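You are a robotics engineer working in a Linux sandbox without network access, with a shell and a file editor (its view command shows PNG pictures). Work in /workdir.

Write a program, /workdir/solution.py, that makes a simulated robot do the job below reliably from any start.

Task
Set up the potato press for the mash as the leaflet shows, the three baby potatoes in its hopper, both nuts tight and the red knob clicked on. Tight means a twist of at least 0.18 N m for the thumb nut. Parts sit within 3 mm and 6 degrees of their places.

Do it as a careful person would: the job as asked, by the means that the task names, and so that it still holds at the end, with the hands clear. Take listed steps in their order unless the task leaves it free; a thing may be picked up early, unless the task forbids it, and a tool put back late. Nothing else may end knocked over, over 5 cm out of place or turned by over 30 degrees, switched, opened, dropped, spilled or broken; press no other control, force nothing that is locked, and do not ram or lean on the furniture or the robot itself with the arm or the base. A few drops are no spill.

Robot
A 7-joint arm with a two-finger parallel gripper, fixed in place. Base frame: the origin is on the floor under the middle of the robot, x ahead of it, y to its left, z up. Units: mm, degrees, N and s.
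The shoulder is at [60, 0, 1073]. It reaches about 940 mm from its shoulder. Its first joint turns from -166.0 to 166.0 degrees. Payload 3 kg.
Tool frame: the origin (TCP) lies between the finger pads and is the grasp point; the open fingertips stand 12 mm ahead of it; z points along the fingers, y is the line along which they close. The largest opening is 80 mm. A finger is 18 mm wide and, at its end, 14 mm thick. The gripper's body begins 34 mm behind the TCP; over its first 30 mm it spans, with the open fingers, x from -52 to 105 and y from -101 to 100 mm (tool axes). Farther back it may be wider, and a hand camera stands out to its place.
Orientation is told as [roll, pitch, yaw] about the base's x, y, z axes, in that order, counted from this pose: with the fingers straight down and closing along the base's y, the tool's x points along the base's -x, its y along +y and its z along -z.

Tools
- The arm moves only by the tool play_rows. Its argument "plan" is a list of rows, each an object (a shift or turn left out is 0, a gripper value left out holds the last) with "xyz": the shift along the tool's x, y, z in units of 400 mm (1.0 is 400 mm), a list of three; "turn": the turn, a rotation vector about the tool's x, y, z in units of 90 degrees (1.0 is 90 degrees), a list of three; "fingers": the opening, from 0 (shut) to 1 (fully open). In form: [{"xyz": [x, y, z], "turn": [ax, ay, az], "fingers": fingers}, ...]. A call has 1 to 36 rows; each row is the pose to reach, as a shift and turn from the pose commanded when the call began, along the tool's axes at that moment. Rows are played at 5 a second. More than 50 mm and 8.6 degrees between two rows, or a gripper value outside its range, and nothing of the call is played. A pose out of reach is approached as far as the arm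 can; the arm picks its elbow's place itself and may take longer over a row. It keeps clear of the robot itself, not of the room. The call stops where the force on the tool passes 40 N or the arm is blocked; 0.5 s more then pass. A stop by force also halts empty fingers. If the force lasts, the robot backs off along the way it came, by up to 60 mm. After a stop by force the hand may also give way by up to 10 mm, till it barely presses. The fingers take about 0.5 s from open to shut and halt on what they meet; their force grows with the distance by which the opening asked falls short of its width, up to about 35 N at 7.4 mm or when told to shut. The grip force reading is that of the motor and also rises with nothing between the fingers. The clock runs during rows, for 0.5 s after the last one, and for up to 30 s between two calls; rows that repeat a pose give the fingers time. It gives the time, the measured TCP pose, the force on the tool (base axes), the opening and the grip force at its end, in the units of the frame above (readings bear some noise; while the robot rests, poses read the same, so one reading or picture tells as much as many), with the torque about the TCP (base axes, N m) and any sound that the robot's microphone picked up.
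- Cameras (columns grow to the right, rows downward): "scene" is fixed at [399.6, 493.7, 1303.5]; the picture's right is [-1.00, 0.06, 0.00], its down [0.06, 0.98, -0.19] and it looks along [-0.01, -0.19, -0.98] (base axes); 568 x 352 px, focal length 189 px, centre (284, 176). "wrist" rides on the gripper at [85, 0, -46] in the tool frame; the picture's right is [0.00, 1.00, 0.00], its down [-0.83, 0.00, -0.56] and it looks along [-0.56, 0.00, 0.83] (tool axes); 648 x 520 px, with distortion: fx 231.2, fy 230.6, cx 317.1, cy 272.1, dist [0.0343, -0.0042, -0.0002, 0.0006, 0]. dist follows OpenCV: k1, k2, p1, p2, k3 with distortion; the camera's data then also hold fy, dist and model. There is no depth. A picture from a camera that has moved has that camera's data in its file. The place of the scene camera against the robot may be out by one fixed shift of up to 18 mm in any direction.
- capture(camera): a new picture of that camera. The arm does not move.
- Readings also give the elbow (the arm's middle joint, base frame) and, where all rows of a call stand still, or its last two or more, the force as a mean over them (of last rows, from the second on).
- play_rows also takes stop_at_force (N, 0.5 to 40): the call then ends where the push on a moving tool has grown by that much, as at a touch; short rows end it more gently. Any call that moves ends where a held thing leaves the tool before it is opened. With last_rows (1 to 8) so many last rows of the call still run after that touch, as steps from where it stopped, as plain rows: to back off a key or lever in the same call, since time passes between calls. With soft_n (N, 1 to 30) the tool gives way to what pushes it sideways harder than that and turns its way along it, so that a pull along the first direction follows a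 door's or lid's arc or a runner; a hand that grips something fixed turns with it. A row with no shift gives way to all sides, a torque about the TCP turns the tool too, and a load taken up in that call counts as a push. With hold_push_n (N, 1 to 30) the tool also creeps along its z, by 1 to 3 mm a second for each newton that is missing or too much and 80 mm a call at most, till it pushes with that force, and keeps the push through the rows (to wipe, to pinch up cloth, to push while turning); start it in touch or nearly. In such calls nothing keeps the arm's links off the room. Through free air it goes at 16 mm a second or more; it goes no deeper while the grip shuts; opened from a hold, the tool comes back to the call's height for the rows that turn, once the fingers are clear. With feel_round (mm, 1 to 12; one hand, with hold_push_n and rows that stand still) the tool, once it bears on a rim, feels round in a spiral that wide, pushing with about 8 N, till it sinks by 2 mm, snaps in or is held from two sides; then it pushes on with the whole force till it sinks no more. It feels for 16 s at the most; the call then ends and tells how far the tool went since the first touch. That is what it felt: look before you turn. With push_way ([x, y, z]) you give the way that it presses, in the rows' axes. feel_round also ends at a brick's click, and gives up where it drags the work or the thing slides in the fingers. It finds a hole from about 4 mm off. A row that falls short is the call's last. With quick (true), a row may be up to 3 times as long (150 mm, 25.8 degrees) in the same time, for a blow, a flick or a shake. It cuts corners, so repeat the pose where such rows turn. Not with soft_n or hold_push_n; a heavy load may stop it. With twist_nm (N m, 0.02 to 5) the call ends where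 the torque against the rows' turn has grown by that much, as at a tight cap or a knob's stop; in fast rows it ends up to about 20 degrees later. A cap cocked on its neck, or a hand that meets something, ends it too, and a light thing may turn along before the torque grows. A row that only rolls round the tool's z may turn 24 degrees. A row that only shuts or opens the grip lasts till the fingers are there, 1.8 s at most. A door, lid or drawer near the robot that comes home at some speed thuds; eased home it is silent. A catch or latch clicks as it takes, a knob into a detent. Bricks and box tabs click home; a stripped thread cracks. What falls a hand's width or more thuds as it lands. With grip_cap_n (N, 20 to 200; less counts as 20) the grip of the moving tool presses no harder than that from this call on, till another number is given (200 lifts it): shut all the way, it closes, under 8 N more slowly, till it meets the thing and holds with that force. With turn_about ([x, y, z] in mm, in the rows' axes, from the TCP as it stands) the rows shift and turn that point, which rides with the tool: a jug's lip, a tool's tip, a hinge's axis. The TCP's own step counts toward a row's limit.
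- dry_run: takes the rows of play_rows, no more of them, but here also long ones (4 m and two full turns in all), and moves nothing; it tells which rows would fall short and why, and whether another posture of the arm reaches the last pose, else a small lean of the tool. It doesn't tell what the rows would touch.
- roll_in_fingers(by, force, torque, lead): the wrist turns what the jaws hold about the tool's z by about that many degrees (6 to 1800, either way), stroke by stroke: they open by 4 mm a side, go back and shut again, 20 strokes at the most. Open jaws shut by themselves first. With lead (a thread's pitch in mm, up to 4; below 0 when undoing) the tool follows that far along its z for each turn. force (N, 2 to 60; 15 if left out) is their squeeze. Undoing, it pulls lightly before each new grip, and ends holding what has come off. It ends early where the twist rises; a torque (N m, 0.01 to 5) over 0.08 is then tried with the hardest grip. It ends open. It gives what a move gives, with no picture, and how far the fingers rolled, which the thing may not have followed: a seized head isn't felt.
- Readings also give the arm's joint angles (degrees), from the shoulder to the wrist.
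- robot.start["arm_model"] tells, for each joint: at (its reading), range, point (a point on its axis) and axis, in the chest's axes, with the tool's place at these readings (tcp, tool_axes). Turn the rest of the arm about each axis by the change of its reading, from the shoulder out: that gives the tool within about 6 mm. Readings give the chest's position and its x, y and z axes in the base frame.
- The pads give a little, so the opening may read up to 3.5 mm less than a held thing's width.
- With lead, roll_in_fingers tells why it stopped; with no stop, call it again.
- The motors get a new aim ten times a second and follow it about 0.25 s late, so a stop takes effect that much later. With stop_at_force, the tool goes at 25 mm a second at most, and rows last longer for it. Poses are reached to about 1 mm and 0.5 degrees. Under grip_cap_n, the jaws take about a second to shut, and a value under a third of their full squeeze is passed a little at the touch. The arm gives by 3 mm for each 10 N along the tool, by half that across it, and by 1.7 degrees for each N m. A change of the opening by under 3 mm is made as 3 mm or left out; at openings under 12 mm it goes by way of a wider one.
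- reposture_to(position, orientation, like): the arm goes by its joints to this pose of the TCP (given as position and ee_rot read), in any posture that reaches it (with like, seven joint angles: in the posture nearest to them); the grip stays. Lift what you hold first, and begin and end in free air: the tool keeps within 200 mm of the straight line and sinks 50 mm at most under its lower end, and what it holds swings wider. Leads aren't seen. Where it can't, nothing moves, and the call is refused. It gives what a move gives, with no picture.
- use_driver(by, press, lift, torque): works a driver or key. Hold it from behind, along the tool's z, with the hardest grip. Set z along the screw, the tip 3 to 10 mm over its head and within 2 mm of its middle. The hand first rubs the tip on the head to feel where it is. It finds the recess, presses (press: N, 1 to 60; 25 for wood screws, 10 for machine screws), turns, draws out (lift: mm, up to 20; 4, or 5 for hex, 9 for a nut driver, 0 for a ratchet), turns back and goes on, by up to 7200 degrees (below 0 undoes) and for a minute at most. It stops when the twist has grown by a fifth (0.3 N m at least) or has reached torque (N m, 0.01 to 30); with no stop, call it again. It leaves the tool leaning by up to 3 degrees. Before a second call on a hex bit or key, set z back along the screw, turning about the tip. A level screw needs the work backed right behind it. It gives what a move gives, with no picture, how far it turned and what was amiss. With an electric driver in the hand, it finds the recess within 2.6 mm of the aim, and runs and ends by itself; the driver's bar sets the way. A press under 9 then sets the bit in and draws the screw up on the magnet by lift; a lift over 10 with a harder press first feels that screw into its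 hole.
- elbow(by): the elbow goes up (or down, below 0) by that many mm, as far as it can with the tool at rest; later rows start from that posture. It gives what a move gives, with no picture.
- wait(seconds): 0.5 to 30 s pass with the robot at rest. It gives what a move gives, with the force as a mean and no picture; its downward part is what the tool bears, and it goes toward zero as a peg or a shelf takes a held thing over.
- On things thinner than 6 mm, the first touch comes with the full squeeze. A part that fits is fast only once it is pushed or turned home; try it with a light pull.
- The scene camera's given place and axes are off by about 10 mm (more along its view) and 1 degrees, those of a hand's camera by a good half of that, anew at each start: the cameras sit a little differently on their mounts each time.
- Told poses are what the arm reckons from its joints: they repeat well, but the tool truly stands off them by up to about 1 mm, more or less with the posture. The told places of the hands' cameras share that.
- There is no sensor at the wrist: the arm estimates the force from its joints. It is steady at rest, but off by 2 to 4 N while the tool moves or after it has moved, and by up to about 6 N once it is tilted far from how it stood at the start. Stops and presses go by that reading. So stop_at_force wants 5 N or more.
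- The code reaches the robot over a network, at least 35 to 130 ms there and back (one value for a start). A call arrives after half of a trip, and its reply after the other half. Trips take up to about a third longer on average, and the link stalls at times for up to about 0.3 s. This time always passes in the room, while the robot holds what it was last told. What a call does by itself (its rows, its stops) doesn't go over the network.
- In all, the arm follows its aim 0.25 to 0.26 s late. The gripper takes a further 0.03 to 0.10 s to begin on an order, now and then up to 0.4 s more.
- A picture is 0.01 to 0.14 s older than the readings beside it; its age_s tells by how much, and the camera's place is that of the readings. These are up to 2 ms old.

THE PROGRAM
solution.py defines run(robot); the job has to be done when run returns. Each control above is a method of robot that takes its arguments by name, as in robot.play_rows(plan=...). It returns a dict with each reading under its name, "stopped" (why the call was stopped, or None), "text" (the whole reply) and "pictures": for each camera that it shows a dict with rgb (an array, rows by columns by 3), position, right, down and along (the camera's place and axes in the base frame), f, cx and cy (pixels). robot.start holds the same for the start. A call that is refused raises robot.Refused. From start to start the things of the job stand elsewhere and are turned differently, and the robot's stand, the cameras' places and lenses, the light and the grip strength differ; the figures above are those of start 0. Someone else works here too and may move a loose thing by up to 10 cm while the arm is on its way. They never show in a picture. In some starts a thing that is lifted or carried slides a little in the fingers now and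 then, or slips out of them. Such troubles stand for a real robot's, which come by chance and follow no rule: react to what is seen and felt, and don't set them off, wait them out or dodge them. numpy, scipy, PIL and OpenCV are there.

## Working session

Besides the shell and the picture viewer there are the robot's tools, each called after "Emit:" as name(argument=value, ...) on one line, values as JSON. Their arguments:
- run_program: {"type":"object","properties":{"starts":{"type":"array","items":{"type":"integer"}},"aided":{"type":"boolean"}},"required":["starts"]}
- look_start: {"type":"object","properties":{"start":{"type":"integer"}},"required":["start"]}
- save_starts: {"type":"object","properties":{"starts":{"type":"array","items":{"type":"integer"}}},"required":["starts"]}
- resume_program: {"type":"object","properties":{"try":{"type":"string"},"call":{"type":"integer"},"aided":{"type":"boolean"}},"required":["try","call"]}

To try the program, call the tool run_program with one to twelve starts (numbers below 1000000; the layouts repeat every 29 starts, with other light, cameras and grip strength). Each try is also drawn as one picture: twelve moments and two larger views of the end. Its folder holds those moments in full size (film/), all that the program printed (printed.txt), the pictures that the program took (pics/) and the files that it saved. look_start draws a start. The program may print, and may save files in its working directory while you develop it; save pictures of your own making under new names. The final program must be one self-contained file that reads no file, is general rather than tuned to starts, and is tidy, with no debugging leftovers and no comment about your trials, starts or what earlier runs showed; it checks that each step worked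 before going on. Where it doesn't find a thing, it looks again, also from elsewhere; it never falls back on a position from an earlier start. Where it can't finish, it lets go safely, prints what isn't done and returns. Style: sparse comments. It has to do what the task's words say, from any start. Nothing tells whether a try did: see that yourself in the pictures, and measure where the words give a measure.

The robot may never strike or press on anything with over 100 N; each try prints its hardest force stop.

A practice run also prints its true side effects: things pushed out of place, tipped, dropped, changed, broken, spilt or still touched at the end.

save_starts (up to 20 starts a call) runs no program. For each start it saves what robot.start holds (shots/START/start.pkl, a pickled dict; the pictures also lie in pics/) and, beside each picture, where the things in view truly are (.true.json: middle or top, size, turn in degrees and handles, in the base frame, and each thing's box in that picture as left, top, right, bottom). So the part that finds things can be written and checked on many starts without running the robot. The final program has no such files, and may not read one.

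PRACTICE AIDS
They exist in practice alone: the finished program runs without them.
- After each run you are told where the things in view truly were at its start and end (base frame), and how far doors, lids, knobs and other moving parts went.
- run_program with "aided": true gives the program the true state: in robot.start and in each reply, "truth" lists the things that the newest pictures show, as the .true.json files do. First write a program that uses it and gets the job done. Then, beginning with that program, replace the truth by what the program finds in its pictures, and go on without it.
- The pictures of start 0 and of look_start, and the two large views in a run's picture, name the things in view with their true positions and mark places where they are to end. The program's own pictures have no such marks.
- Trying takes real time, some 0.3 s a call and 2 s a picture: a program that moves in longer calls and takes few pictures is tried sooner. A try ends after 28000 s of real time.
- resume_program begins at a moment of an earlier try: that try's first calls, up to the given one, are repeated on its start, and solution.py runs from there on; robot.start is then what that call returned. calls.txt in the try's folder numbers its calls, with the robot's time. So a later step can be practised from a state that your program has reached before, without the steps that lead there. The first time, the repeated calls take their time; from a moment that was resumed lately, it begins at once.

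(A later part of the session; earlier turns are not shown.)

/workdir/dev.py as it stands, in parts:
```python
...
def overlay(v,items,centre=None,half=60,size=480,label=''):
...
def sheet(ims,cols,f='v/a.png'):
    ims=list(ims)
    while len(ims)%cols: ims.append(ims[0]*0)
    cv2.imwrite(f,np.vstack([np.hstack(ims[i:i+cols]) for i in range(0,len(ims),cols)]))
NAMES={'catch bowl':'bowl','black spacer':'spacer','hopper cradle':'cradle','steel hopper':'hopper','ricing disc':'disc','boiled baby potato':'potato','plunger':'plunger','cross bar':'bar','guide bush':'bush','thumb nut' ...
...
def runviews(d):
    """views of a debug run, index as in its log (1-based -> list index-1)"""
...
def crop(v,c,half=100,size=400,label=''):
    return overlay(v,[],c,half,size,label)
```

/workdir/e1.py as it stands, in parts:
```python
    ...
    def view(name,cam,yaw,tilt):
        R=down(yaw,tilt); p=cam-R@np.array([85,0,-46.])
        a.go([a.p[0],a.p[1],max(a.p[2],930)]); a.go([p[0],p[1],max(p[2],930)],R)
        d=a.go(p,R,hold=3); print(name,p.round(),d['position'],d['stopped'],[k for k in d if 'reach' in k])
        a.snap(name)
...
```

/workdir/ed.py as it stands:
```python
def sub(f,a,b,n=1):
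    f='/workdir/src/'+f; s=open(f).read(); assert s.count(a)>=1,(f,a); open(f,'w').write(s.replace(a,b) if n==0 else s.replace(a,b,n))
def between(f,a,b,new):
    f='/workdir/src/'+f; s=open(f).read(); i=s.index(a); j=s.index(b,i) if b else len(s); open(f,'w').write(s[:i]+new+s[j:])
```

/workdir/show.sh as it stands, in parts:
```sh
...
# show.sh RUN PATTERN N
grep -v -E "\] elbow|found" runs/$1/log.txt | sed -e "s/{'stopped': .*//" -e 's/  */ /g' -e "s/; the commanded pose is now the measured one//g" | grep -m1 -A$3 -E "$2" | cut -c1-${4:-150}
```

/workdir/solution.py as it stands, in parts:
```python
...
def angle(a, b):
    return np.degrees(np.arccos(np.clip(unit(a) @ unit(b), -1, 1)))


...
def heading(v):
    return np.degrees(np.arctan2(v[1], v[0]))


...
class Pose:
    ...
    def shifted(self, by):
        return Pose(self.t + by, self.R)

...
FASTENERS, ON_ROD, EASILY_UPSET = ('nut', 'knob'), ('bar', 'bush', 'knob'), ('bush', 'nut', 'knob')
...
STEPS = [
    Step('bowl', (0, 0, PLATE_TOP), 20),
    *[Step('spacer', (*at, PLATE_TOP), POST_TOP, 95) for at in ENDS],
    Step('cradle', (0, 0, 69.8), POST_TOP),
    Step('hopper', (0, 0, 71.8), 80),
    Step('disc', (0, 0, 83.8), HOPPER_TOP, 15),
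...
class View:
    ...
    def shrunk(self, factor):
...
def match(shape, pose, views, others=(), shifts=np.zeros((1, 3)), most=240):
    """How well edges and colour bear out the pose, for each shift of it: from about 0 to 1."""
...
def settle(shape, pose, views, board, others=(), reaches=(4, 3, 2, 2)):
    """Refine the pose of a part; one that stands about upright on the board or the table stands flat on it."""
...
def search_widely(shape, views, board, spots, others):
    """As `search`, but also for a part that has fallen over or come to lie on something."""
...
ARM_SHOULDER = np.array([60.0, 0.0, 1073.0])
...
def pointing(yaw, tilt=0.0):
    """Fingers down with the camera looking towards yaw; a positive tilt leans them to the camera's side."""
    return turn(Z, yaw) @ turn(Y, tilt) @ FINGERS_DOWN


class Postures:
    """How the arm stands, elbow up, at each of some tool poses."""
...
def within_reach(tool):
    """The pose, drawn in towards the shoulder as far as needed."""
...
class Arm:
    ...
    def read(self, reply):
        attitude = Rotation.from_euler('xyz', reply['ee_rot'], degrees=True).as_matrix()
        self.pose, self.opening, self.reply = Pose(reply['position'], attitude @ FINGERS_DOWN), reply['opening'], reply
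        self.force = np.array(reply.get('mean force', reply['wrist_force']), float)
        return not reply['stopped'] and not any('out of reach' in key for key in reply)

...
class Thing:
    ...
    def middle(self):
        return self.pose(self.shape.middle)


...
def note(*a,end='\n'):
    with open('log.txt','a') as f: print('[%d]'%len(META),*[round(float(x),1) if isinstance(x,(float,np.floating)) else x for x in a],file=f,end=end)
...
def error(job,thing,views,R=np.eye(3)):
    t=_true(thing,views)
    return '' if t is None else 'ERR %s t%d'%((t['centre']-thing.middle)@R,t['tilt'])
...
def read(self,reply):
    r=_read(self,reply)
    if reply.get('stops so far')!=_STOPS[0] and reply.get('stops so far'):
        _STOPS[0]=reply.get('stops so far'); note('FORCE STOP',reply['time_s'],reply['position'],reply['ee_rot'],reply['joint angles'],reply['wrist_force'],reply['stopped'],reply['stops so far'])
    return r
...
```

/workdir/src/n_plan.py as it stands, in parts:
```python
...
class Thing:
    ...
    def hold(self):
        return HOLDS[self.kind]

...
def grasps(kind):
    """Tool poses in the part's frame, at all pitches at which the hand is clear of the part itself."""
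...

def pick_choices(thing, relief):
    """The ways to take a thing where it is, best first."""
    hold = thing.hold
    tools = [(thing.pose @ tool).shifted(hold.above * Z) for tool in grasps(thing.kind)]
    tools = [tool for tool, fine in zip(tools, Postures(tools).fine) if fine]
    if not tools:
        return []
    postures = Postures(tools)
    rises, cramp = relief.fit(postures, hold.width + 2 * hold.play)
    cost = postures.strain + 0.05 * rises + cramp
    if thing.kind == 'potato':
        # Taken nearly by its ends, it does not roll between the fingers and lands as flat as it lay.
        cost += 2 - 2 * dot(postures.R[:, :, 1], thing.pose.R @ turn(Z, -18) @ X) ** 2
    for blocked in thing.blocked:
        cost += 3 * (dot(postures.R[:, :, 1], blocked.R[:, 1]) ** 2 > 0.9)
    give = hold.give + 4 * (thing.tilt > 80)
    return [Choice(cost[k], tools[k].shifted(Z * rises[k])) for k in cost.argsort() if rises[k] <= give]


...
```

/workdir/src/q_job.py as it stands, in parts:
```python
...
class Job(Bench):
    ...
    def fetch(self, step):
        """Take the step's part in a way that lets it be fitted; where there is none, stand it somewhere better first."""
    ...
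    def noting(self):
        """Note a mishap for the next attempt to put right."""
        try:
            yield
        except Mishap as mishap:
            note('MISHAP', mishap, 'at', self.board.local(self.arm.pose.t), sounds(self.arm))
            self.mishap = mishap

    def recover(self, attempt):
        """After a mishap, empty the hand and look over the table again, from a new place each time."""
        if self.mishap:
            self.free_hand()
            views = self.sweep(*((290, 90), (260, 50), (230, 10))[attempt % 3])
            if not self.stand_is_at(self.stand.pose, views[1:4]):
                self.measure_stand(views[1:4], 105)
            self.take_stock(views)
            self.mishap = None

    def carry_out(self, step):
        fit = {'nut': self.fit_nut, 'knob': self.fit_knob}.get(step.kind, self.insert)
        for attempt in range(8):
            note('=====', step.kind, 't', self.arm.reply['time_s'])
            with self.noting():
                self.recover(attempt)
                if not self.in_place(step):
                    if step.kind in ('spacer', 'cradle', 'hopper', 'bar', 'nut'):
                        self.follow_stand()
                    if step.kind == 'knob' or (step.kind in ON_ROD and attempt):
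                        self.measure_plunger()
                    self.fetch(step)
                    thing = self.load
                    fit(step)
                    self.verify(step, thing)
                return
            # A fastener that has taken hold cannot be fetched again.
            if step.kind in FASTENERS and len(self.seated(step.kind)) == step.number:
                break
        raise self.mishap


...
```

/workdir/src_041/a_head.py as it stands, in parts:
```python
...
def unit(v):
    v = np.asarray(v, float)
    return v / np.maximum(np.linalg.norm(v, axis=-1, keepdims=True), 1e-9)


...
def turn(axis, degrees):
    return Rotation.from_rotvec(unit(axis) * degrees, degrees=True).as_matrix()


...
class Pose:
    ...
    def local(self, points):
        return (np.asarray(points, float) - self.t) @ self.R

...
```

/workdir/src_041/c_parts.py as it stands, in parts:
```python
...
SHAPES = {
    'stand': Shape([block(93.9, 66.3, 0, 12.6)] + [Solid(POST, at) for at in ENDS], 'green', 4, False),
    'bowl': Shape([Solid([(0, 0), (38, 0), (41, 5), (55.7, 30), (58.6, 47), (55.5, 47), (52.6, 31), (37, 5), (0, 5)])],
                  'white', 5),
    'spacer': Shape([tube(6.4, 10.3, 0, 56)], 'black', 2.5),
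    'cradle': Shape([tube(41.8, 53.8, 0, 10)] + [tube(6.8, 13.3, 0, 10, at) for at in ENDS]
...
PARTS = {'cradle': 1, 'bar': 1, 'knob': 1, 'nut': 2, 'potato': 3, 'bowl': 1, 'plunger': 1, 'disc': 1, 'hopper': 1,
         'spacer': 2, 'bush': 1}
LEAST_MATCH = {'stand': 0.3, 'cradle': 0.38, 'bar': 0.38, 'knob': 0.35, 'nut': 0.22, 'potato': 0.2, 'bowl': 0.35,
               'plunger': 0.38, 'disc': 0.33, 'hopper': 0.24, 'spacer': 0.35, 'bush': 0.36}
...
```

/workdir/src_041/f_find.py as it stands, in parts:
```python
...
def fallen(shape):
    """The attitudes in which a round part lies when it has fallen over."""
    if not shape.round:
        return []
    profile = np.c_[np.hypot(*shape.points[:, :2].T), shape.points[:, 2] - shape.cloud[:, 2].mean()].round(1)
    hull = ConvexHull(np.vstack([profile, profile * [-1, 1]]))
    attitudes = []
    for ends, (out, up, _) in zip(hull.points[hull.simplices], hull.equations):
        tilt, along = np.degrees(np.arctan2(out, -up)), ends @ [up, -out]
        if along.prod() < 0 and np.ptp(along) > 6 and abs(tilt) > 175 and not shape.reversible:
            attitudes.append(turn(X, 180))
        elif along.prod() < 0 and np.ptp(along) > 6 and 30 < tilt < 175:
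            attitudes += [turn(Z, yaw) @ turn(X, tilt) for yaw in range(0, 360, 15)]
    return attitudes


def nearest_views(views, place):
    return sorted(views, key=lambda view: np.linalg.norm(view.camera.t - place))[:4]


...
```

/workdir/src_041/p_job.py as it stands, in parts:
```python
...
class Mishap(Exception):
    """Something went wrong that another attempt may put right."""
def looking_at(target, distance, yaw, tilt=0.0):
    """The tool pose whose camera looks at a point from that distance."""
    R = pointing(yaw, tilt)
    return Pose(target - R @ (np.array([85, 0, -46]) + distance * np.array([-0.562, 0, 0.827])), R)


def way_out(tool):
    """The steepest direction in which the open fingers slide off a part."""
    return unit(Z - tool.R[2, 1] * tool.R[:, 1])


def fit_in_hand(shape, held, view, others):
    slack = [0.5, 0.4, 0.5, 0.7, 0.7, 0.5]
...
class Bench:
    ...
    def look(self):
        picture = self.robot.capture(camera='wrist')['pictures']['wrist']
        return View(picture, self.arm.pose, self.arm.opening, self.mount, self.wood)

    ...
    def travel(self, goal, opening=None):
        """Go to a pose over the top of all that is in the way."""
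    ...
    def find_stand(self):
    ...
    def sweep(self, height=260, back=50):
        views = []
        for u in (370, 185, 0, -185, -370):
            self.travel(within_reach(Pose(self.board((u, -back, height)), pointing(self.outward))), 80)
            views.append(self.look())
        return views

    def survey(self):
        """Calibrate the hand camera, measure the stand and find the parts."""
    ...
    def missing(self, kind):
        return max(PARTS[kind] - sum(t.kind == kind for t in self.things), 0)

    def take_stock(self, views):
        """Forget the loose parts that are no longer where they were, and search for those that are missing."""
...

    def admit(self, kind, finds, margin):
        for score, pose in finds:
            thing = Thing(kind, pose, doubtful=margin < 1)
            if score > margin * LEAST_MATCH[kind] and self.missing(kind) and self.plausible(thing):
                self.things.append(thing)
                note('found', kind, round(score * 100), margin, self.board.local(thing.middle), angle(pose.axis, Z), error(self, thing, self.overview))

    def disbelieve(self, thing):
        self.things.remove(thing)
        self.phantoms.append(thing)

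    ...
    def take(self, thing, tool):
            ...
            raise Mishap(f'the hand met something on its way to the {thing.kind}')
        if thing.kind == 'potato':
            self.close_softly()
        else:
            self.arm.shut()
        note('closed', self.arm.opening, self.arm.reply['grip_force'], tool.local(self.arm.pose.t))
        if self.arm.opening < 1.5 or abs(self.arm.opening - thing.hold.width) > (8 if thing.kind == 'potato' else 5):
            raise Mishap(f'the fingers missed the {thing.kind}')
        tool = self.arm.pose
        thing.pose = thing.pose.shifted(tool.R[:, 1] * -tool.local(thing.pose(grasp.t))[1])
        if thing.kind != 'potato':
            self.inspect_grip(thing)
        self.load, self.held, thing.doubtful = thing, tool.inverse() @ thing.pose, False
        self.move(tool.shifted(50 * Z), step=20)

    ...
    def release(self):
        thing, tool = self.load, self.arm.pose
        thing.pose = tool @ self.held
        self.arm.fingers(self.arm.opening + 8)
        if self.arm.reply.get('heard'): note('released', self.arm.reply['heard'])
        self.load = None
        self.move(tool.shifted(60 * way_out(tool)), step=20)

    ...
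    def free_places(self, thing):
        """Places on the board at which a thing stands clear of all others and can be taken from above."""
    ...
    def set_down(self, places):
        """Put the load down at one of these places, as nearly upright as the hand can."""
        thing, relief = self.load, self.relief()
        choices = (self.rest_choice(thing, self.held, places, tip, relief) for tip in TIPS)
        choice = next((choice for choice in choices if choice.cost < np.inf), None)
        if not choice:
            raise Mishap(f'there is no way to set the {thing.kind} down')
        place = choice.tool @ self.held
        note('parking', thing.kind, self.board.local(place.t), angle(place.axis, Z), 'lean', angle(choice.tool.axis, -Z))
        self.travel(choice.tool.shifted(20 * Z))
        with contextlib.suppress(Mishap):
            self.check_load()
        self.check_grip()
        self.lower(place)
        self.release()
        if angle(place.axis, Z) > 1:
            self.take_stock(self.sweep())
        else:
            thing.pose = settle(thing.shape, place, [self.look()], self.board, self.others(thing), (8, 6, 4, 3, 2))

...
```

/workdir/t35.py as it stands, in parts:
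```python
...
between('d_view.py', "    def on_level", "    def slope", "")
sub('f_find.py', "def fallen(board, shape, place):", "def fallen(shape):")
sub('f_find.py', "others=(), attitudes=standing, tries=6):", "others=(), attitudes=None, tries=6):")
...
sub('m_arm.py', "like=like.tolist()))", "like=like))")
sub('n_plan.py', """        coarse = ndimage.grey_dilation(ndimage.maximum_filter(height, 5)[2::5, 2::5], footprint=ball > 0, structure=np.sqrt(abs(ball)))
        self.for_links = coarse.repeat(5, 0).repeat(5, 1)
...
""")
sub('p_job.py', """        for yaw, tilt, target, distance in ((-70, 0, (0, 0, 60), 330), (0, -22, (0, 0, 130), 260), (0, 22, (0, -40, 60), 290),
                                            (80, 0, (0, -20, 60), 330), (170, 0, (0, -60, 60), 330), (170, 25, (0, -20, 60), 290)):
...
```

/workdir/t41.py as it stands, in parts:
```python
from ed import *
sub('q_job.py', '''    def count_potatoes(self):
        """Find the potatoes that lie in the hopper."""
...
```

```bash
cd /workdir && python3 - <<'E'
exec(open('ed.py').read())
sub('p_job.py',"""    def admit(self, kind, finds, margin):
""","""    def look_again(self, views):
        \"\"\"Take stock, with a closer look at the small parts that may have been upset.\"\"\"
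        known = list(self.things)
        self.take_stock(views)
        for thing in list(self.things):
            if thing.kind in EASILY_UPSET and not thing.seated and (thing.tilt > 1 or thing not in known):
                self.examine(thing)

    def examine(self, thing):
        \"\"\"See from close by, and from three sides, which way a part lies.\"\"\"
        shape, others, relief, views = thing.shape, self.others(thing), self.relief(), []
        for yaw in (-70, 0, 70):
            tool = within_reach(looking_at(thing.middle, 150, heading(thing.middle - ARM_SHOULDER) + yaw))
            rise = max(relief.rise(Postures([tool]), 80).max() + 10, 0)
            self.travel(within_reach(tool.shifted(rise * Z)), 80)
            views.append(self.look())
        spot = np.r_[thing.middle[:2], self.board.t[2]]
        finds = search_widely(shape, [view.shrunk(2) for view in views], self.board, [spot], others)
        poses = [settle(shape, pose, views, self.board, others) for pose in [thing.pose] + [pose for _, pose in finds]]
        scores = [match(shape, pose, views, others)[0] for pose in poses]
        note('examine', thing.kind, 'was', round(thing.tilt), *['%d@%d' % (100 * s, angle(p.axis, Z)) for s, p in zip(scores, poses)], end=' ')
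        thing.pose = poses[np.argmax(scores)]
        note('->', round(thing.tilt), error(self, thing, views))

    def admit(self, kind, finds, margin):
""")
sub('p_job.py',"            self.take_stock(self.sweep())\n","            self.look_again(self.sweep())\n")
sub('q_job.py',"            self.take_stock(views)\n","            self.look_again(views)\n")
sub('q_job.py',"for attempt in range(8):","for attempt in range(12):")
E
cat > t_upset.py <<'E'


def run(robot):
    job = Job(robot)
    job.find_stand(); job.survey()
    job.on_rod = lambda above=0.0: job.stand.pose((0, 0, 208 + above))
    rng = np.random.default_rng(int(abs(job.wood).sum() * 1e6) % 1000)
    by = {s.kind: s for s in STEPS}
    for kind in ['nut', 'bush', 'knob', 'nut', 'nut', 'bush', 'knob', 'nut']:
        step, upset = by[kind], None
        for phase in ('drop', 'right'):
            for attempt in range(8):
                note('=====', kind, phase, attempt, 't', job.arm.reply['time_s'])
                with job.noting():
                    job.recover(attempt)
                    hidden = []
                    if phase == 'right' and kind == 'nut' and not job.missing('nut'):
                        other = min((t for t in job.things if t.kind == 'nut'), key=lambda t: np.linalg.norm(t.middle - spare))
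                        other.seated = True; hidden = [other]
                    try:
                        job.fetch(step)
                    finally:
                        for t in hidden: t.seated = False
                    thing = job.load
                    if phase == 'drop':
                        spare = next((t.middle for t in job.things if t.kind == 'nut' and t is not thing), np.zeros(3))
                        place = job.free_places(thing)[0]
                        tool = Pose(place.t + 75 * Z, pointing(heading(place.t - ARM_SHOULDER) + rng.uniform(-20, 20), rng.uniform(25, 50)))
                        job.travel(within_reach(tool))
                        job.release()
                        job.mishap = Mishap('test drop')
                    else:
                        job.set_down(job.free_places(thing))
                        note('RIGHTED', kind, 'attempts', attempt + 1, error(job, thing, [job.look()]))
                    break
            else:
                note('GAVE UP', kind, phase)
                break
E
./mk.sh t_upset.py && python3 -c "import ast;ast.parse(open('solution.py').read());print('ok')"
```

```text
ok
```

Emit:
run_program(starts=[234,246,248,250], aided=true)

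```text
start 234: the program ran to its end; ended at 1537 s after 842 calls; force stops 0; side effects: press knob on the floor; picture: runs/043_start234/film.png
truly, at the start (base frame, mm): catch bowl middle [798.0, 503.0, 815.0], turned 93.0 degrees; black spacer middle [613.0, -62.0, 820.0], turned -22.0 degrees; black spacer middle [608.0, -3.0, 820.0], turned 35.0 degrees; hopper cradle middle [823.0, -115.0, 797.0], turned -90.0 degrees; steel hopper middle [818.0, 295.0, 829.0], turned -90.0 degrees; ricing disc middle [643.0, 517.0, 804.0], turned 35.0 degrees; boiled baby potato middle [640.0, 355.0, 806.0], turned -92.0 degrees; boiled baby potato middle [705.0, 301.0, 806.0], turned -22.0 degrees; boiled baby potato middle [657.0, 259.0, 806.0], turned 47.0 degrees; plunger middle [763.0, -265.0, 838.0], turned -90.0 degrees; cross bar middle [716.0, -105.0, 798.0], turned -90.0 degrees; guide bush middle [648.0, -155.0, 801.0], turned -90.0 degrees; thumb nut middle [648.0, -218.0, 799.0], turned -90.0 degrees; thumb nut middle [624.0, -329.0, 792.0], turned 107.0 degrees; palm knob middle [776.0, -377.0, 793.0], turned -12.0 degrees
truly, at the end (base frame, mm): catch bowl middle [798.0, 503.0, 815.0], turned 93.0 degrees; black spacer middle [613.0, -62.0, 820.0], turned -22.0 degrees; black spacer middle [608.0, -3.0, 820.0], turned 35.0 degrees; hopper cradle middle [823.0, -115.0, 797.0], turned -90.0 degrees; steel hopper middle [818.0, 295.0, 829.0], turned -90.0 degrees; ricing disc middle [643.0, 517.0, 804.0], turned 35.0 degrees; boiled baby potato middle [640.0, 355.0, 806.0], turned -92.0 degrees; boiled baby potato middle [705.0, 301.0, 806.0], turned -22.0 degrees; boiled baby potato middle [657.0, 259.0, 806.0], turned 47.0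 degrees; plunger middle [763.0, -265.0, 838.0], turned -90.0 degrees; cross bar middle [716.0, -105.0, 798.0], turned -90.0 degrees; guide bush middle [649.0, -280.0, 801.0], turned -174.0 degrees; thumb nut middle [648.0, -200.0, 799.0], turned 81.0 degrees; thumb nut middle [624.0, -329.0, 792.0], turned 107.0 degrees; palm knob middle [442.0, 119.0, 21.0], turned 119.0 degrees; press stand middle [748.0, 100.0, 881.0], turned -90.0 degrees

start 246: the program ran to its end; ended at 876 s after 514 calls; force stops 0; side effects: none; picture: runs/043_start246/film.png
truly, at the start (base frame, mm): catch bowl middle [198.0, 739.0, 815.0], turned -45.0 degrees; black spacer middle [415.0, 272.0, 820.0], turned -9.0 degrees; black spacer middle [568.0, 434.0, 820.0], turned 118.0 degrees; hopper cradle middle [628.0, 324.0, 797.0], turned -45.0 degrees; steel hopper middle [334.0, 610.0, 829.0], turned -45.0 degrees; ricing disc middle [83.0, 648.0, 804.0], turned -175.0 degrees; boiled baby potato middle [166.0, 527.0, 806.0], turned -47.0 degrees; boiled baby potato middle [250.0, 534.0, 806.0], turned 23.0 degrees; boiled baby potato middle [246.0, 471.0, 806.0], turned 92.0 degrees; plunger middle [691.0, 176.0, 838.0], turned -45.0 degrees; cross bar middle [545.0, 255.0, 798.0], turned -45.0 degrees; guide bush middle [756.0, 83.0, 790.0], turned 68.0 degrees; thumb nut middle [638.0, 21.0, 787.0], turned 24.0 degrees; thumb nut middle [701.0, 55.0, 787.0], turned -88.0 degrees; palm knob middle [760.0, 244.0, 805.0], turned -45.0 degrees; press stand middle [423.0, 423.0, 881.0], turned -45.0 degrees
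truly, at the end (base frame, mm): catch bowl middle [198.0, 739.0, 815.0], turned -45.0 degrees; black spacer middle [415.0, 272.0, 820.0], turned -9.0 degrees; black spacer middle [568.0, 434.0, 820.0], turned 118.0 degrees; hopper cradle middle [628.0, 324.0, 797.0], turned -45.0 degrees; steel hopper middle [334.0, 610.0, 829.0], turned -45.0 degrees; ricing disc middle [83.0, 648.0, 804.0], turned -175.0 degrees; boiled baby potato middle [166.0, 527.0, 806.0], turned -47.0 degrees; boiled baby potato middle [250.0, 534.0, 806.0], turned 23.0 degrees; boiled baby potato middle [246.0, 471.0, 806.0], turned 92.0 degrees; plunger middle [701.0, 167.0, 838.0], turned -46.0 degrees; cross bar middle [545.0, 255.0, 798.0], turned -46.0 degrees; guide bush middle [537.0, 169.0, 801.0], turned -48.0 degrees; thumb nut middle [638.0, 21.0, 787.0], turned 24.0 degrees; thumb nut middle [606.0, 98.0, 799.0], turned 129.0 degrees; palm knob middle [169.0, 621.0, 805.0], turned -76.0 degrees; serving spoon middle [958.0, 205.0, 845.0], turned -89.0 degrees

start 248: the program ran to its end; ended at 2007 s after 939 calls; force stops 1, the hardest at 40 N; side effects: none; picture: runs/043_start248/film.png
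truly, at the start (base frame, mm): catch bowl middle [270.0, 779.0, 815.0], turned -45.0 degrees; black spacer middle [555.0, 248.0, 820.0], turned 71.0 degrees; black spacer middle [731.0, 25.0, 808.0], turned -6.0 degrees; hopper cradle middle [699.0, 324.0, 797.0], turned -45.0 degrees; steel hopper middle [405.0, 610.0, 829.0], turned -45.0 degrees; ricing disc middle [182.0, 621.0, 804.0], turned -45.0 degrees; boiled baby potato middle [237.0, 527.0, 806.0], turned -47.0 degrees; boiled baby potato middle [321.0, 534.0, 806.0], turned 23.0 degrees; boiled baby potato middle [317.0, 471.0, 806.0], turned 92.0 degrees; plunger middle [762.0, 175.0, 838.0], turned -45.0 degrees; cross bar middle [616.0, 255.0, 798.0], turned -45.0 degrees; guide bush middle [484.0, 270.0, 801.0], turned -39.0 degrees; thumb nut middle [690.0, 85.0, 799.0], turned -45.0 degrees; palm knob middle [831.0, 244.0, 805.0], turned -45.0 degrees; press stand middle [494.0, 423.0, 881.0], turned -45.0 degrees; long pastry board middle [494.0, 423.0, 786.0], turned -45.0 degrees
truly, at the end (base frame, mm): catch bowl middle [270.0, 779.0, 815.0], turned -45.0 degrees; black spacer middle [555.0, 248.0, 820.0], turned 71.0 degrees; black spacer middle [731.0, 25.0, 808.0], turned -6.0 degrees; hopper cradle middle [699.0, 324.0, 797.0], turned -45.0 degrees; steel hopper middle [405.0, 610.0, 829.0], turned -45.0 degrees; ricing disc middle [182.0, 621.0, 804.0], turned -45.0 degrees; boiled baby potato middle [237.0, 527.0, 806.0], turned -47.0 degrees; boiled baby potato middle [321.0, 534.0, 806.0], turned 23.0 degrees; boiled baby potato middle [317.0, 471.0, 806.0], turned 92.0 degrees; plunger middle [762.0, 175.0, 838.0], turned -45.0 degrees; cross bar middle [616.0, 255.0, 798.0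], turned -45.0 degrees; guide bush middle [607.0, 165.0, 801.0], turned 143.0 degrees; thumb nut middle [677.0, 69.0, 799.0], turned 8.0 degrees; thumb nut middle [692.0, 111.0, 799.0], turned -124.0 degrees; palm knob middle [268.0, 678.0, 805.0], turned 40.0 degrees; serving spoon middle [1028.0, 205.0, 845.0], turned -89.0 degrees

start 250: the program ran to its end; ended at 1070 s after 605 calls; force stops 0; side effects: none; picture: runs/043_start250/film.png
truly, at the start (base frame, mm): catch bowl middle [238.0, 716.0, 815.0], turned -58.0 degrees; black spacer middle [438.0, 224.0, 820.0], turned -138.0 degrees; black spacer middle [525.0, 179.0, 820.0], turned -45.0 degrees; hopper cradle middle [663.0, 288.0, 797.0], turned -45.0 degrees; steel hopper middle [370.0, 575.0, 829.0], turned -45.0 degrees; ricing disc middle [146.0, 624.0, 804.0], turned -142.0 degrees; boiled baby potato middle [201.0, 491.0, 806.0], turned -47.0 degrees; boiled baby potato middle [286.0, 499.0, 806.0], turned 23.0 degrees; boiled baby potato middle [282.0, 436.0, 806.0], turned 92.0 degrees; plunger middle [727.0, 140.0, 838.0], turned -45.0 degrees; cross bar middle [581.0, 220.0, 798.0], turned -45.0 degrees; guide bush middle [692.0, -7.0, 790.0], turned 117.0 degrees; thumb nut middle [612.0, 92.0, 799.0], turned -45.0 degrees; thumb nut middle [754.0, 25.0, 787.0], turned -7.0 degrees; palm knob middle [795.0, 209.0, 805.0], turned -45.0 degrees
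truly, at the end (base frame, mm): catch bowl middle [238.0, 716.0, 815.0], turned -58.0 degrees; black spacer middle [438.0, 224.0, 820.0], turned -138.0 degrees; black spacer middle [525.0, 179.0, 820.0], turned -45.0 degrees; hopper cradle middle [663.0, 289.0, 797.0], turned -45.0 degrees; steel hopper middle [370.0, 575.0, 829.0], turned -45.0 degrees; ricing disc middle [146.0, 624.0, 804.0], turned -142.0 degrees; boiled baby potato middle [201.0, 491.0, 806.0], turned -47.0 degrees; boiled baby potato middle [286.0, 499.0, 806.0], turned 23.0 degrees; boiled baby potato middle [282.0, 436.0, 806.0], turned 92.0 degrees; plunger middle [727.0, 140.0, 838.0], turned -45.0 degrees; cross bar middle [580.0, 220.0, 798.0], turned -45.0 degrees; guide bush middle [147.0, 528.0, 801.0], turned 73.0 degrees; thumb nut middle [612.0, 92.0, 799.0], turned -45.0 degrees; thumb nut middle [685.0, 76.0, 799.0], turned -11.0 degrees; palm knob middle [218.0, 572.0, 805.0], turned -150.0 degrees; serving spoon middle [993.0, 169.0, 845.0], turned -89.0 degrees
```

```bash
cd /workdir && cp sol_041.py solution.py && for d in runs/043_*; do echo "## $d"; grep -E "examine|RIGHTED|GAVE UP|MISHAP|FORCE" $d/log.txt | sed -e "s/{'stopped': .*//" -e 's/  */ /g' -e 's/ \[[0-9]*\] ->/ ->/' | python3 -c "
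import sys,re
for l in sys.stdin:
    l=l.rstrip()
    m=re.match(r'(\[\d+\] examine \w+ was \d+) (.*) (->.*)',l)
    if m:
        best={}
        for x in m[2].split():
            s,t=map(int,x.split('@')); k=round(t/30)*30; best[k]=max(best.get(k,0),s)
        l=m[1]+' '+' '.join(f'{s}@{k}' for k,s in sorted(best.items(),key=lambda e:-e[1])[:3])+' '+m[3]
    print(l[:125])
" | awk '/no way|not to be seen/{if(seen[$3 $4 $5 $6 $7 $8 $9]++>0) next} {print}' | head -42; done
```

```text
## runs/043_start234
[23] examine nut was 16 67@0 52@30 52@180 -> 0 ERR [-0.9 -0.9 -0.2] t0
[26] examine nut was 56 56@60 26@30 24@0 -> 54 ERR [-0.7 -0.7 -0.1] t54
[31] RIGHTED nut attempts 1 ERR [-0.1 -0.3 -0.4] t0
[41] examine nut was 55 54@60 25@30 23@90 -> 54 ERR [-0.5 -0.9 -0.3] t54
[44] examine bush was 43 47@60 19@30 8@0 -> 47 ERR [-314.3 -501.3 14.2] t63
[44] MISHAP there is no way to move the bush at [-183.7 60. 98.1]
[52] examine nut was 53 55@60 28@30 24@90 -> 53 ERR [-0.4 -0.8 -0. ] t54
[55] examine bush was 63 56@60 18@0 18@30 -> 62 ERR [-0.6 -0.9 0. ] t63
[64] RIGHTED bush attempts 2 ERR [-0.3 -1.1 -0.9] t0
[74] examine knob was 0 84@0 76@30 30@90 -> 0 ERR [ 0.4 -0.7 -0.6] t0
[77] examine nut was 55 55@60 30@30 23@0 -> 54 ERR [-0.4 -0.9 -0.2] t54
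[79] MISHAP stopped in row 11: the held thing left the tool; the commanded pose is now the measured one at [-130.9 -78.4 164.
[87] examine nut was 54 53@60 26@30 24@0 -> 53 ERR [-0.3 -0.9 -0.2] t54
[90] examine knob was 0 75@0 72@60 35@90 -> 0 ERR [-0.3 -1. -0.6] t0
[95] RIGHTED knob attempts 2 ERR [-0.4 0. -0.6] t0
[105] examine nut was 55 54@60 30@30 22@0 -> 54 ERR [-0.4 -0.7 -0.3] t54
[108] examine nut was 0 67@0 54@30 50@180 -> 0 ERR [-0.8 -1. -0.3] t0
[113] RIGHTED nut attempts 1 ERR [ 0.2 -0.3 -0.4] t0
[123] examine nut was 0 68@0 55@30 51@180 -> 0 ERR [-0.4 -1. -0.2] t0
[126] examine nut was 56 55@60 30@30 23@0 -> 53 ERR [-0.5 -0.7 0.1] t54
[131] RIGHTED nut attempts 1 ERR [ 0.4 -1. -0.4] t0
[141] examine bush was 0 76@0 53@30 45@60 -> 0 ERR [-0.7 -0.8 -0.7] t0
[144] examine nut was 55 58@60 31@30 23@90 -> 54 ERR [-0.3 -0.8 -0.2] t54
[149] RIGHTED bush attempts 1 ERR [ 0.1 -1.2 -0.9] t0
[159] examine nut was 55 60@60 30@30 23@0 -> 53 ERR [-0.5 -0.7 -0.2] t54
[159] MISHAP the knob is not to be seen at [ 429. -123.7 77.2]
[167] examine nut was 53 58@60 29@30 24@90 -> 53 ERR [-0.6 -0.7 -0.1] t54
[175] examine nut was 54 60@60 28@30 22@0 -> 54 ERR [-0.5 -0.7 -0.2] t54
[183] examine nut was 55 56@60 30@30 24@90 -> 53 ERR [-0.3 -0.7 -0.4] t54
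[191] examine nut was 53 57@60 25@30 23@0 -> 54 ERR [-0.5 -0.7 -0. ] t54
[199] examine nut was 54 58@60 30@30 22@0 -> 53 ERR [-0.5 -0.7 -0.1] t54
[207] examine nut was 55 58@60 25@30 23@90 -> 54 ERR [-0.5 -0.8 -0.4] t54
[215] examine nut was 53 57@60 27@30 23@0 -> 54 ERR [-0.6 -1. -0.2] t54
[215] GAVE UP knob right
[223] examine nut was 55 59@60 25@30 23@0 -> 54 ERR [-0.3 -0.9 -0.2] t54
[233] examine nut was 0 69@0 53@30 53@180 -> 0 ERR [-0. -0.6 -0.2] t0
[236] examine nut was 55 57@60 26@30 23@90 -> 53 ERR [-0.5 -0.8 -0.2] t54
[241] RIGHTED nut attempts 1 ERR [-0.4 -0.8 -0.4] t0
## runs/043_start246
[23] examine nut was 10 63@0 52@30 49@180 -> 0 ERR [ 0.3 -0.1 0.5] t0
[26] examine nut was 8 73@0 56@180 55@30 -> 0 ERR [0.4 0.2 0.5] t0
[31] RIGHTED nut attempts 1 ERR [0.2 1.1 0.3] t0
[41] examine bush was 0 72@0 50@30 44@60 -> 0 ERR [-0.1 0.6 0.1] t0
[46] RIGHTED bush attempts 1 ERR [ 0.6 0.6 -0.2] t0
[56] examine knob was 0 79@0 58@90 -> 1 ERR [-0.3 0.4 -8.3] t180
[61] RIGHTED knob attempts 1 ERR [ 3.6 -3. 0.1] t180
[71] examine knob was 0 74@0 55@90 -> 3 ERR [-0.3 0.3 -8.5] t180
[74] examine nut was 6 71@0 56@180 32@90 -> 0 ERR [0. 0.4 0.5] t0
[79] RIGHTED nut attempts 1 ERR [0.5 1.4 0.3] t0
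[89] examine knob was 3 71@0 53@60 53@90 -> 3 ERR [-0.3 0.1 -8.6] t180
[92] examine nut was 0 71@0 55@180 35@90 -> 0 ERR [0.2 0.6 0.5] t0
[97] RIGHTED nut attempts 1 ERR [0.7 1. 0.3] t0
[107] examine knob was 3 73@0 54@90 -> 4 ERR [-0.2 0.5 -8.9] t180
[110] examine bush was 0 72@0 49@30 41@60 -> 0 ERR [-0.3 0.6 0.1] t0
[115] RIGHTED bush attempts 1 ERR [ 0.5 0.9 -0.2] t0
[125] examine knob was 0 70@0 52@90 -> 4 ERR [-0.2 -0.3 -8.4] t180
[130] RIGHTED knob attempts 1 ERR [ 0.9 -0.8 0.1] t180
[140] examine nut was 0 71@0 57@180 34@90 -> 0 ERR [-0.4 0.3 0.5] t0
[145] RIGHTED nut attempts 1 ERR [0. 0.9 0.3] t0
## runs/043_start248
[23] examine nut was 15 70@0 53@30 48@180 -> 0 ERR [-0.1 -0.3 -0.1] t0
[28] RIGHTED nut attempts 1 ERR [ 0.1 -0.4 -0.2] t0
[38] examine bush was 46 23@60 8@0 -> 62 ERR [ 130.3 -555.3 11.5] t63
[38] MISHAP there is no way to move the bush at [-232.3 151.6 197.8]
[46] examine bush was 63 59@60 19@0 16@30 -> 62 ERR [ 0. -0.3 -0.7] t63
[55] RIGHTED bush attempts 2 ERR [ 0.1 -0.7 -0.6] t0
[65] examine knob was 0 87@0 80@30 79@60 -> 0 ERR [ 0.1 0.3 -0.4] t0
[70] RIGHTED knob attempts 1 ERR [-0.2 0.2 -0.4] t0
[80] examine nut was 0 68@0 53@30 49@180 -> 0 ERR [-0.4 -0.5 -0.1] t0
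[85] RIGHTED nut attempts 1 ERR [ 0.4 -0. -0.2] t0
[95] examine nut was 0 73@0 56@30 51@180 -> 0 ERR [ 0. -0.5 -0.1] t0
[100] RIGHTED nut attempts 1 ERR [-0.1 -0.1 -0.2] t0
[110] examine bush was 45 23@60 11@0 -> 63 ERR [ 149.5 -563.4 13.7] t90
[118] examine bush was 47 22@60 9@0 -> 61 ERR [ 151.8 -567.7 14.8] t90
[126] examine bush was 47 25@60 7@0 -> 62 ERR [ 151.8 -568.3 14.9] t90
[134] examine bush was 46 22@60 8@0 -> 64 ERR [ 149.7 -563.3 13.5] t90
[142] examine bush was 42 23@60 20@0 18@30 -> 64 ERR [ 151.3 -565.6 13.8] t90
[150] examine bush was 48 20@60 14@0 6@30 -> 63 ERR [ 146.3 -560.4 16.1] t90
[158] examine bush was 41 22@60 14@0 11@30 -> 64 ERR [ 150.9 -565.8 14.1] t90
[166] examine bush was 49 18@60 16@0 11@180 -> 67 ERR [-220.2 -138.7 8. ] t90
[166] GAVE UP bush right
[174] examine bush was 45 21@60 18@30 8@0 -> 64 ERR [ 149. -562.3 13.9] t90
[184] examine knob was 0 68@0 23@90 -> 0 ERR [-0.3 0.1 -0.3] t0
[187] examine bush was 46 23@60 10@0 -> 63 ERR [ 150.8 -564.7 12.7] t90
[192] RIGHTED knob attempts 1 ERR [-0.7 0.3 -0.4] t0
[202] examine nut was 8 67@0 53@30 49@180 -> 0 ERR [-0.4 -0.1 -0.2] t0
[205] examine bush was 47 23@60 15@30 10@0 -> 63 ERR [ 151.3 -566.1 13.5] t90
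[207] FORCE STOP 1501.2 [591.5, 181.5, 833.0] [0.1, 0.6, 74.7] [15.7, 24.5, 3.1, 124.4, -3.4, 31.6, -53.3] [0.0, -0.6, 0.0] s
[207] MISHAP stopped in row 3: the force on the tool passed its limit at 40 N (the readings are from after the stop); the com
[217] examine bush was 48 26@60 11@0 -> 63 ERR [ 150. -570.7 19.2] t90
[220] examine nut was 90 56@90 30@30 12@0 -> 90 ERR [-0.3 -0.4 -0. ] t90
[222] MISHAP the nut is not held as planned at [ 228.1 -102.9 26.2]
[230] examine bush was 48 21@60 12@0 -> 63 ERR [ 148.5 -561.1 12.4] t90
[233] examine nut was 90 55@90 29@30 20@60 -> 90 ERR [-0.5 0.1 -0.3] t90
[235] MISHAP the nut is not held as planned at [226.2 -97.1 26.3]
[243] examine nut was 90 54@90 28@30 20@60 -> 90 ERR [-0.2 0.1 -0.6] t90
[246] examine bush was 42 21@60 18@30 9@0 -> 64 ERR [ 149.5 -562.3 12. ] t90
[257] examine bush was 0 76@0 55@30 49@60 -> 0 ERR [-0.1 -0.1 -0.6] t0
[260] examine nut was 90 63@90 26@30 19@0 -> 90 ERR [-0.6 -0.2 -0.2] t90
[271] examine nut was 0 71@0 53@30 50@180 -> 0 ERR [-0. -0.7 -0.2] t0
[276] RIGHTED nut attempts 4 ERR [-0.1 -0.5 -0.2] t0
## runs/043_start250
[23] examine nut was 8 70@0 56@30 54@180 -> 0 ERR [ 0.1 -0.1 -0.2] t0
[28] RIGHTED nut attempts 1 ERR [-0.2 0.3 -0.2] t0
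[38] examine bush was 0 67@0 47@30 43@60 -> 0 ERR [-0.4 0.5 -0.7] t0
[43] RIGHTED bush attempts 1 ERR [-0.1 0.1 -0.7] t0
[53] examine knob was 0 85@30 70@90 69@60 -> 20 ERR [ 0.2 -0. -0.6] t18
[62] RIGHTED knob attempts 1 ERR [-0.4 -0.2 -0.4] t0
[72] examine nut was 0 70@0 53@180 42@30 -> 0 ERR [-0.1 0. -0.1] t0
[77] RIGHTED nut attempts 1 ERR [-0.2 1.1 -0.2] t0
[87] examine nut was 0 70@0 54@180 48@30 -> 0 ERR [-0.3 0.4 -0.2] t0
[92] RIGHTED nut attempts 1 ERR [ 0.2 0.9 -0.2] t0
[102] examine bush was 44 17@0 15@60 14@30 -> 6 ERR [-310.7 -118.6 -13.6] t63
[102] MISHAP there is no way to move the bush at [-197.3 179.7 230.3]
[110] examine bush was 46 23@0 21@30 17@60 -> 8 ERR [-314.8 -119.8 -3.3] t63
[118] examine bush was 46 17@60 14@0 10@30 -> 67 ERR [-282.6 -121.3 12.6] t63
[126] examine bush was 63 54@60 19@0 18@30 -> 63 ERR [-0.8 0.5 -0.5] t63
[135] RIGHTED bush attempts 4 ERR [-0.3 -0.3 -0.7] t0
[145] examine knob was 0 79@0 70@60 69@90 -> 0 ERR [-0.1 0. -0.4] t0
[150] RIGHTED knob attempts 1 ERR [-0.9 -0.1 -0.4] t0
[160] examine nut was 0 69@0 57@180 42@30 -> 0 ERR [-0.3 0.4 -0.1] t0
[165] RIGHTED nut attempts 1 ERR [-0.4 0.1 -0.2] t0
```

```bash
cd /workdir && cat > t_look.py <<'E'
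exec(open('dev.py').read())
for k in ('bush','nut','knob','spacer'):
    print(k,sorted({round(angle(R[:,2],Z)) for R in fallen(SHAPES[k])}),SHAPES[k].cloud[:,2].mean().round(1),SHAPES[k].middle)
def tr(v,name,near=None):
    c=[t for t in v.truth if NAMES.get(t['name'])==name]
    return min(c,key=lambda t:np.linalg.norm(t['centre']-v.tool.t))
ims=[]
V=runviews('runs/043_start246')
for i in (54,55,56,58):
    v=V[i]; t=tr(v,'knob'); ims.append(crop(v,np.array(t['centre']),55 if i<58 else 130,300,f'knob flipped {i}'))
print(t)
V=runviews('runs/043_start248')
for i in (63,64,65,67):
    v=V[i]; t=tr(v,'knob'); ims.append(crop(v,np.array(t['centre']),55 if i<67 else 130,300,f'knob up {i}'))
for i in (221,222,234,235):
    v=V[i]; t=tr(v,'nut'); th=min([x for x in v.things if x.kind=='nut'],key=lambda x:np.linalg.norm(x.middle-t['centre']))
    ims.append(overlay(v,[(th.shape,th.pose)],np.array(t['centre']),60 if i in(221,234) else 110,300,f'nut {i}'))
for i in (103,104,108,109):
    v=V[i]
    try: t=tr(v,'bush'); c=np.array(t['centre']); h=40
    except ValueError: c=[x for x in v.things if x.kind=='bush'][0].middle; h=90
    ims.append(crop(v,c,h,300,f'bush {i}'))
sheet(ims,4)
E
python3 t_look.py; grep -E "^\[(22[12]|23[45])\]" runs/043_start248/log.txt | sed 's/  */ /g' | cut -c1-110
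```

```text
bush [63, 180] 10.3 [0.  0.  9.5]
nut [90, 180] 7.7 [0.   0.   7.05]
knob [88] 11.7 [ 0.    0.   13.21]
spacer [90] 28.0 [ 0.  0. 28.]
{'name': 'palm knob', 'centre': [586.0, 260.0, 805.0], 'size': [42.0, 42.0, 26.0], 'yaw': 171.0, 'tilt': 180, 'foot_top_z': [792.0, 818.0]}
[221] relook 70 [ 0.3 -0. -0.2] ERR [-0.6 -0.4 0.2] t90
[221] closed 25.2 47.0 [ 0.7 0.5 -0.2]
[222] gripped 6 ERR [ 1.5 3.7 -1. ] t90
[222] MISHAP the nut is not held as planned at [ 228.1 -102.9 26.2] {'stopped': None, 'mean force': [0.48, -1.
[222] ===== nut right 2 t 1602.7
[234] relook 65 [ 0.3 -0. -0.7] ERR [-0.9 0.1 0.3] t90
[234] closed 25.2 47.0 [ 0.1 0.9 -0.5]
[235] gripped 3 ERR [ 1.5 3.8 -1. ] t90
[235] MISHAP the nut is not held as planned at [226.2 -97.1 26.3] {'stopped': None, 'mean force': [0.44, -1.27
[235] ===== nut right 3 t 1693.5
```

View /workdir/v/a.png

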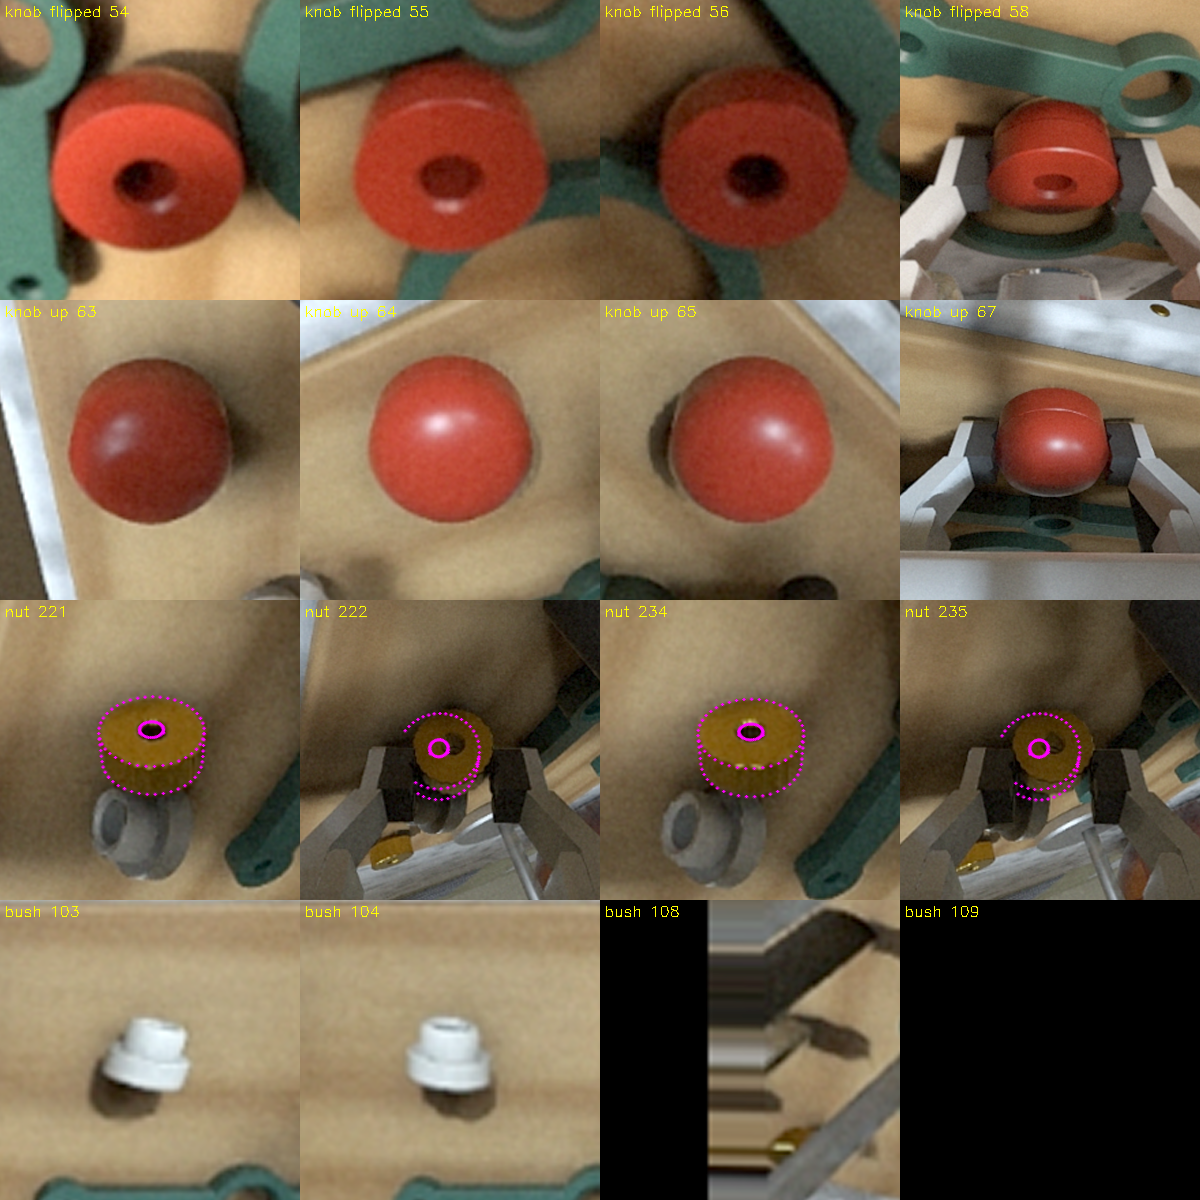

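```bash
cd /workdir && python3 - <<'E'
exec(open('ed.py').read())
between('f_find.py',"    attitudes = []\n    for ends,","def nearest_views","""    attitudes = [] if shape.reversible else [turn(X, 180)]
    for ends, (out, up, _) in zip(hull.points[hull.simplices], hull.equations):
        tilt, along = np.degrees(np.arctan2(out, -up)), ends @ [up, -out]
        if along.min() < 1 and along.max() > -1 and np.ptp(along) > 6 and 30 < tilt < 150:
            attitudes += [turn(Z, yaw) @ turn(X, tilt) for yaw in range(0, 360, 15)]
    return attitudes


""")
W='''def way_out(tool):
    """The steepest direction in which the open fingers slide off a part."""
    return unit(Z - tool.R[2, 1] * tool.R[:, 1])


'''
sub('p_job.py',W,'')
sub('n_plan.py',"def pick_choices(",W+"def pick_choices(")
sub('n_plan.py',"""    tools = [(thing.pose @ tool).shifted(hold.above * Z) for tool in grasps(thing.kind)]
""","""    tools = [thing.pose @ tool for tool in grasps(thing.kind)]
    tools = [tool.shifted(hold.above * way_out(tool)) for tool in tools]
""")
sub('p_job.py',"""        tool = self.arm.pose
        thing.pose = thing.pose.shifted(tool.R[:, 1] * -tool.local(thing.pose(grasp.t))[1])
""","""        tool, pinched = self.arm.pose, thing.pose(grasp.t if any(thing.hold.at[:2]) else thing.hold.at)
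        thing.pose = thing.pose.shifted(tool.R[:, 1] * -tool.local(pinched)[1])
""")
sub('p_job.py',"""        thing.pose = poses[np.argmax(scores)]
        note('->', round""","""        if thing.doubtful and max(scores) < 0.85 * LEAST_MATCH[thing.kind]:
            note('-> phantom')
            return self.disbelieve(thing)
        thing.pose = poses[np.argmax(scores)]
        note('->', round""")
E
cat > t_look.py <<'E'
exec(open('dev.py').read())
for k in PARTS: print(k,sorted({round(angle(R[:,2],Z)) for R in fallen(SHAPES[k])}),end='; ')
print()
def ex(run,idx,kind):
    V=runviews(run); views=[V[i] for i in idx]; v=views[0]
    t=[t for t in views[1].truth if NAMES.get(t['name'])==kind][0]; c=np.array(t['centre']); shape=SHAPES[kind]
    others=[(x.shape,x.pose) for x in v.things if x.kind!=kind and np.linalg.norm((x.pose.t-c)[:2])<200]
    t0=time.time()
    finds=search_widely(shape,[w.shrunk(2) for w in views],v.board,[np.r_[c[:2]+3,v.board.t[2]]],others)
    P=[settle(shape,p,views,v.board,others) for _,p in finds]
    print(run[-3:],idx,'true',t['tilt'],sorted({(round(100*match(shape,p,views,others)[0]),round(angle(p.axis,Z))) for p in P})[::-1][:6],round(time.time()-t0),'s')
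for i in (56,71,125): ex('runs/043_start246',(i-2,i-1,i),'knob')
for i in (65,184): ex('runs/043_start248',(i-2,i-1,i),'knob')
ex('runs/043_start250',(51,52,53),'knob'); ex('runs/043_start234',(88,89,90),'knob')
for run,i in (('248',107),('248',115),('248',35),('250',99),('250',107),('234',38)):
    V=runviews('runs/043_start'+run); views=[V[k] for k in range(i-4,i+1)]; v=views[0]; b=v.board
    t=[t for w in views for t in w.truth if NAMES.get(t['name'])=='bush'][0]
    spots=b(np.mgrid[-540:601:60,-125:236:60,0:1].reshape(3,-1).T)
    F=search_widely(SHAPES['bush'],views,b,spots,[(x.shape,x.pose) for x in v.things if x.kind!='bush'])
    print(run,i,'true',b.local(t['centre']).round(),t['tilt'],[(round(100*s),*b.local(p(SHAPES['bush'].middle))[:2].round().astype(int).tolist(),round(angle(p.axis,Z))) for s,p in F[:5]])
E
python3 t_look.py
```

```text
Still running in the background as job /tmp/bash_jobs.1000/fd8659828f8c (pid 12712).
```

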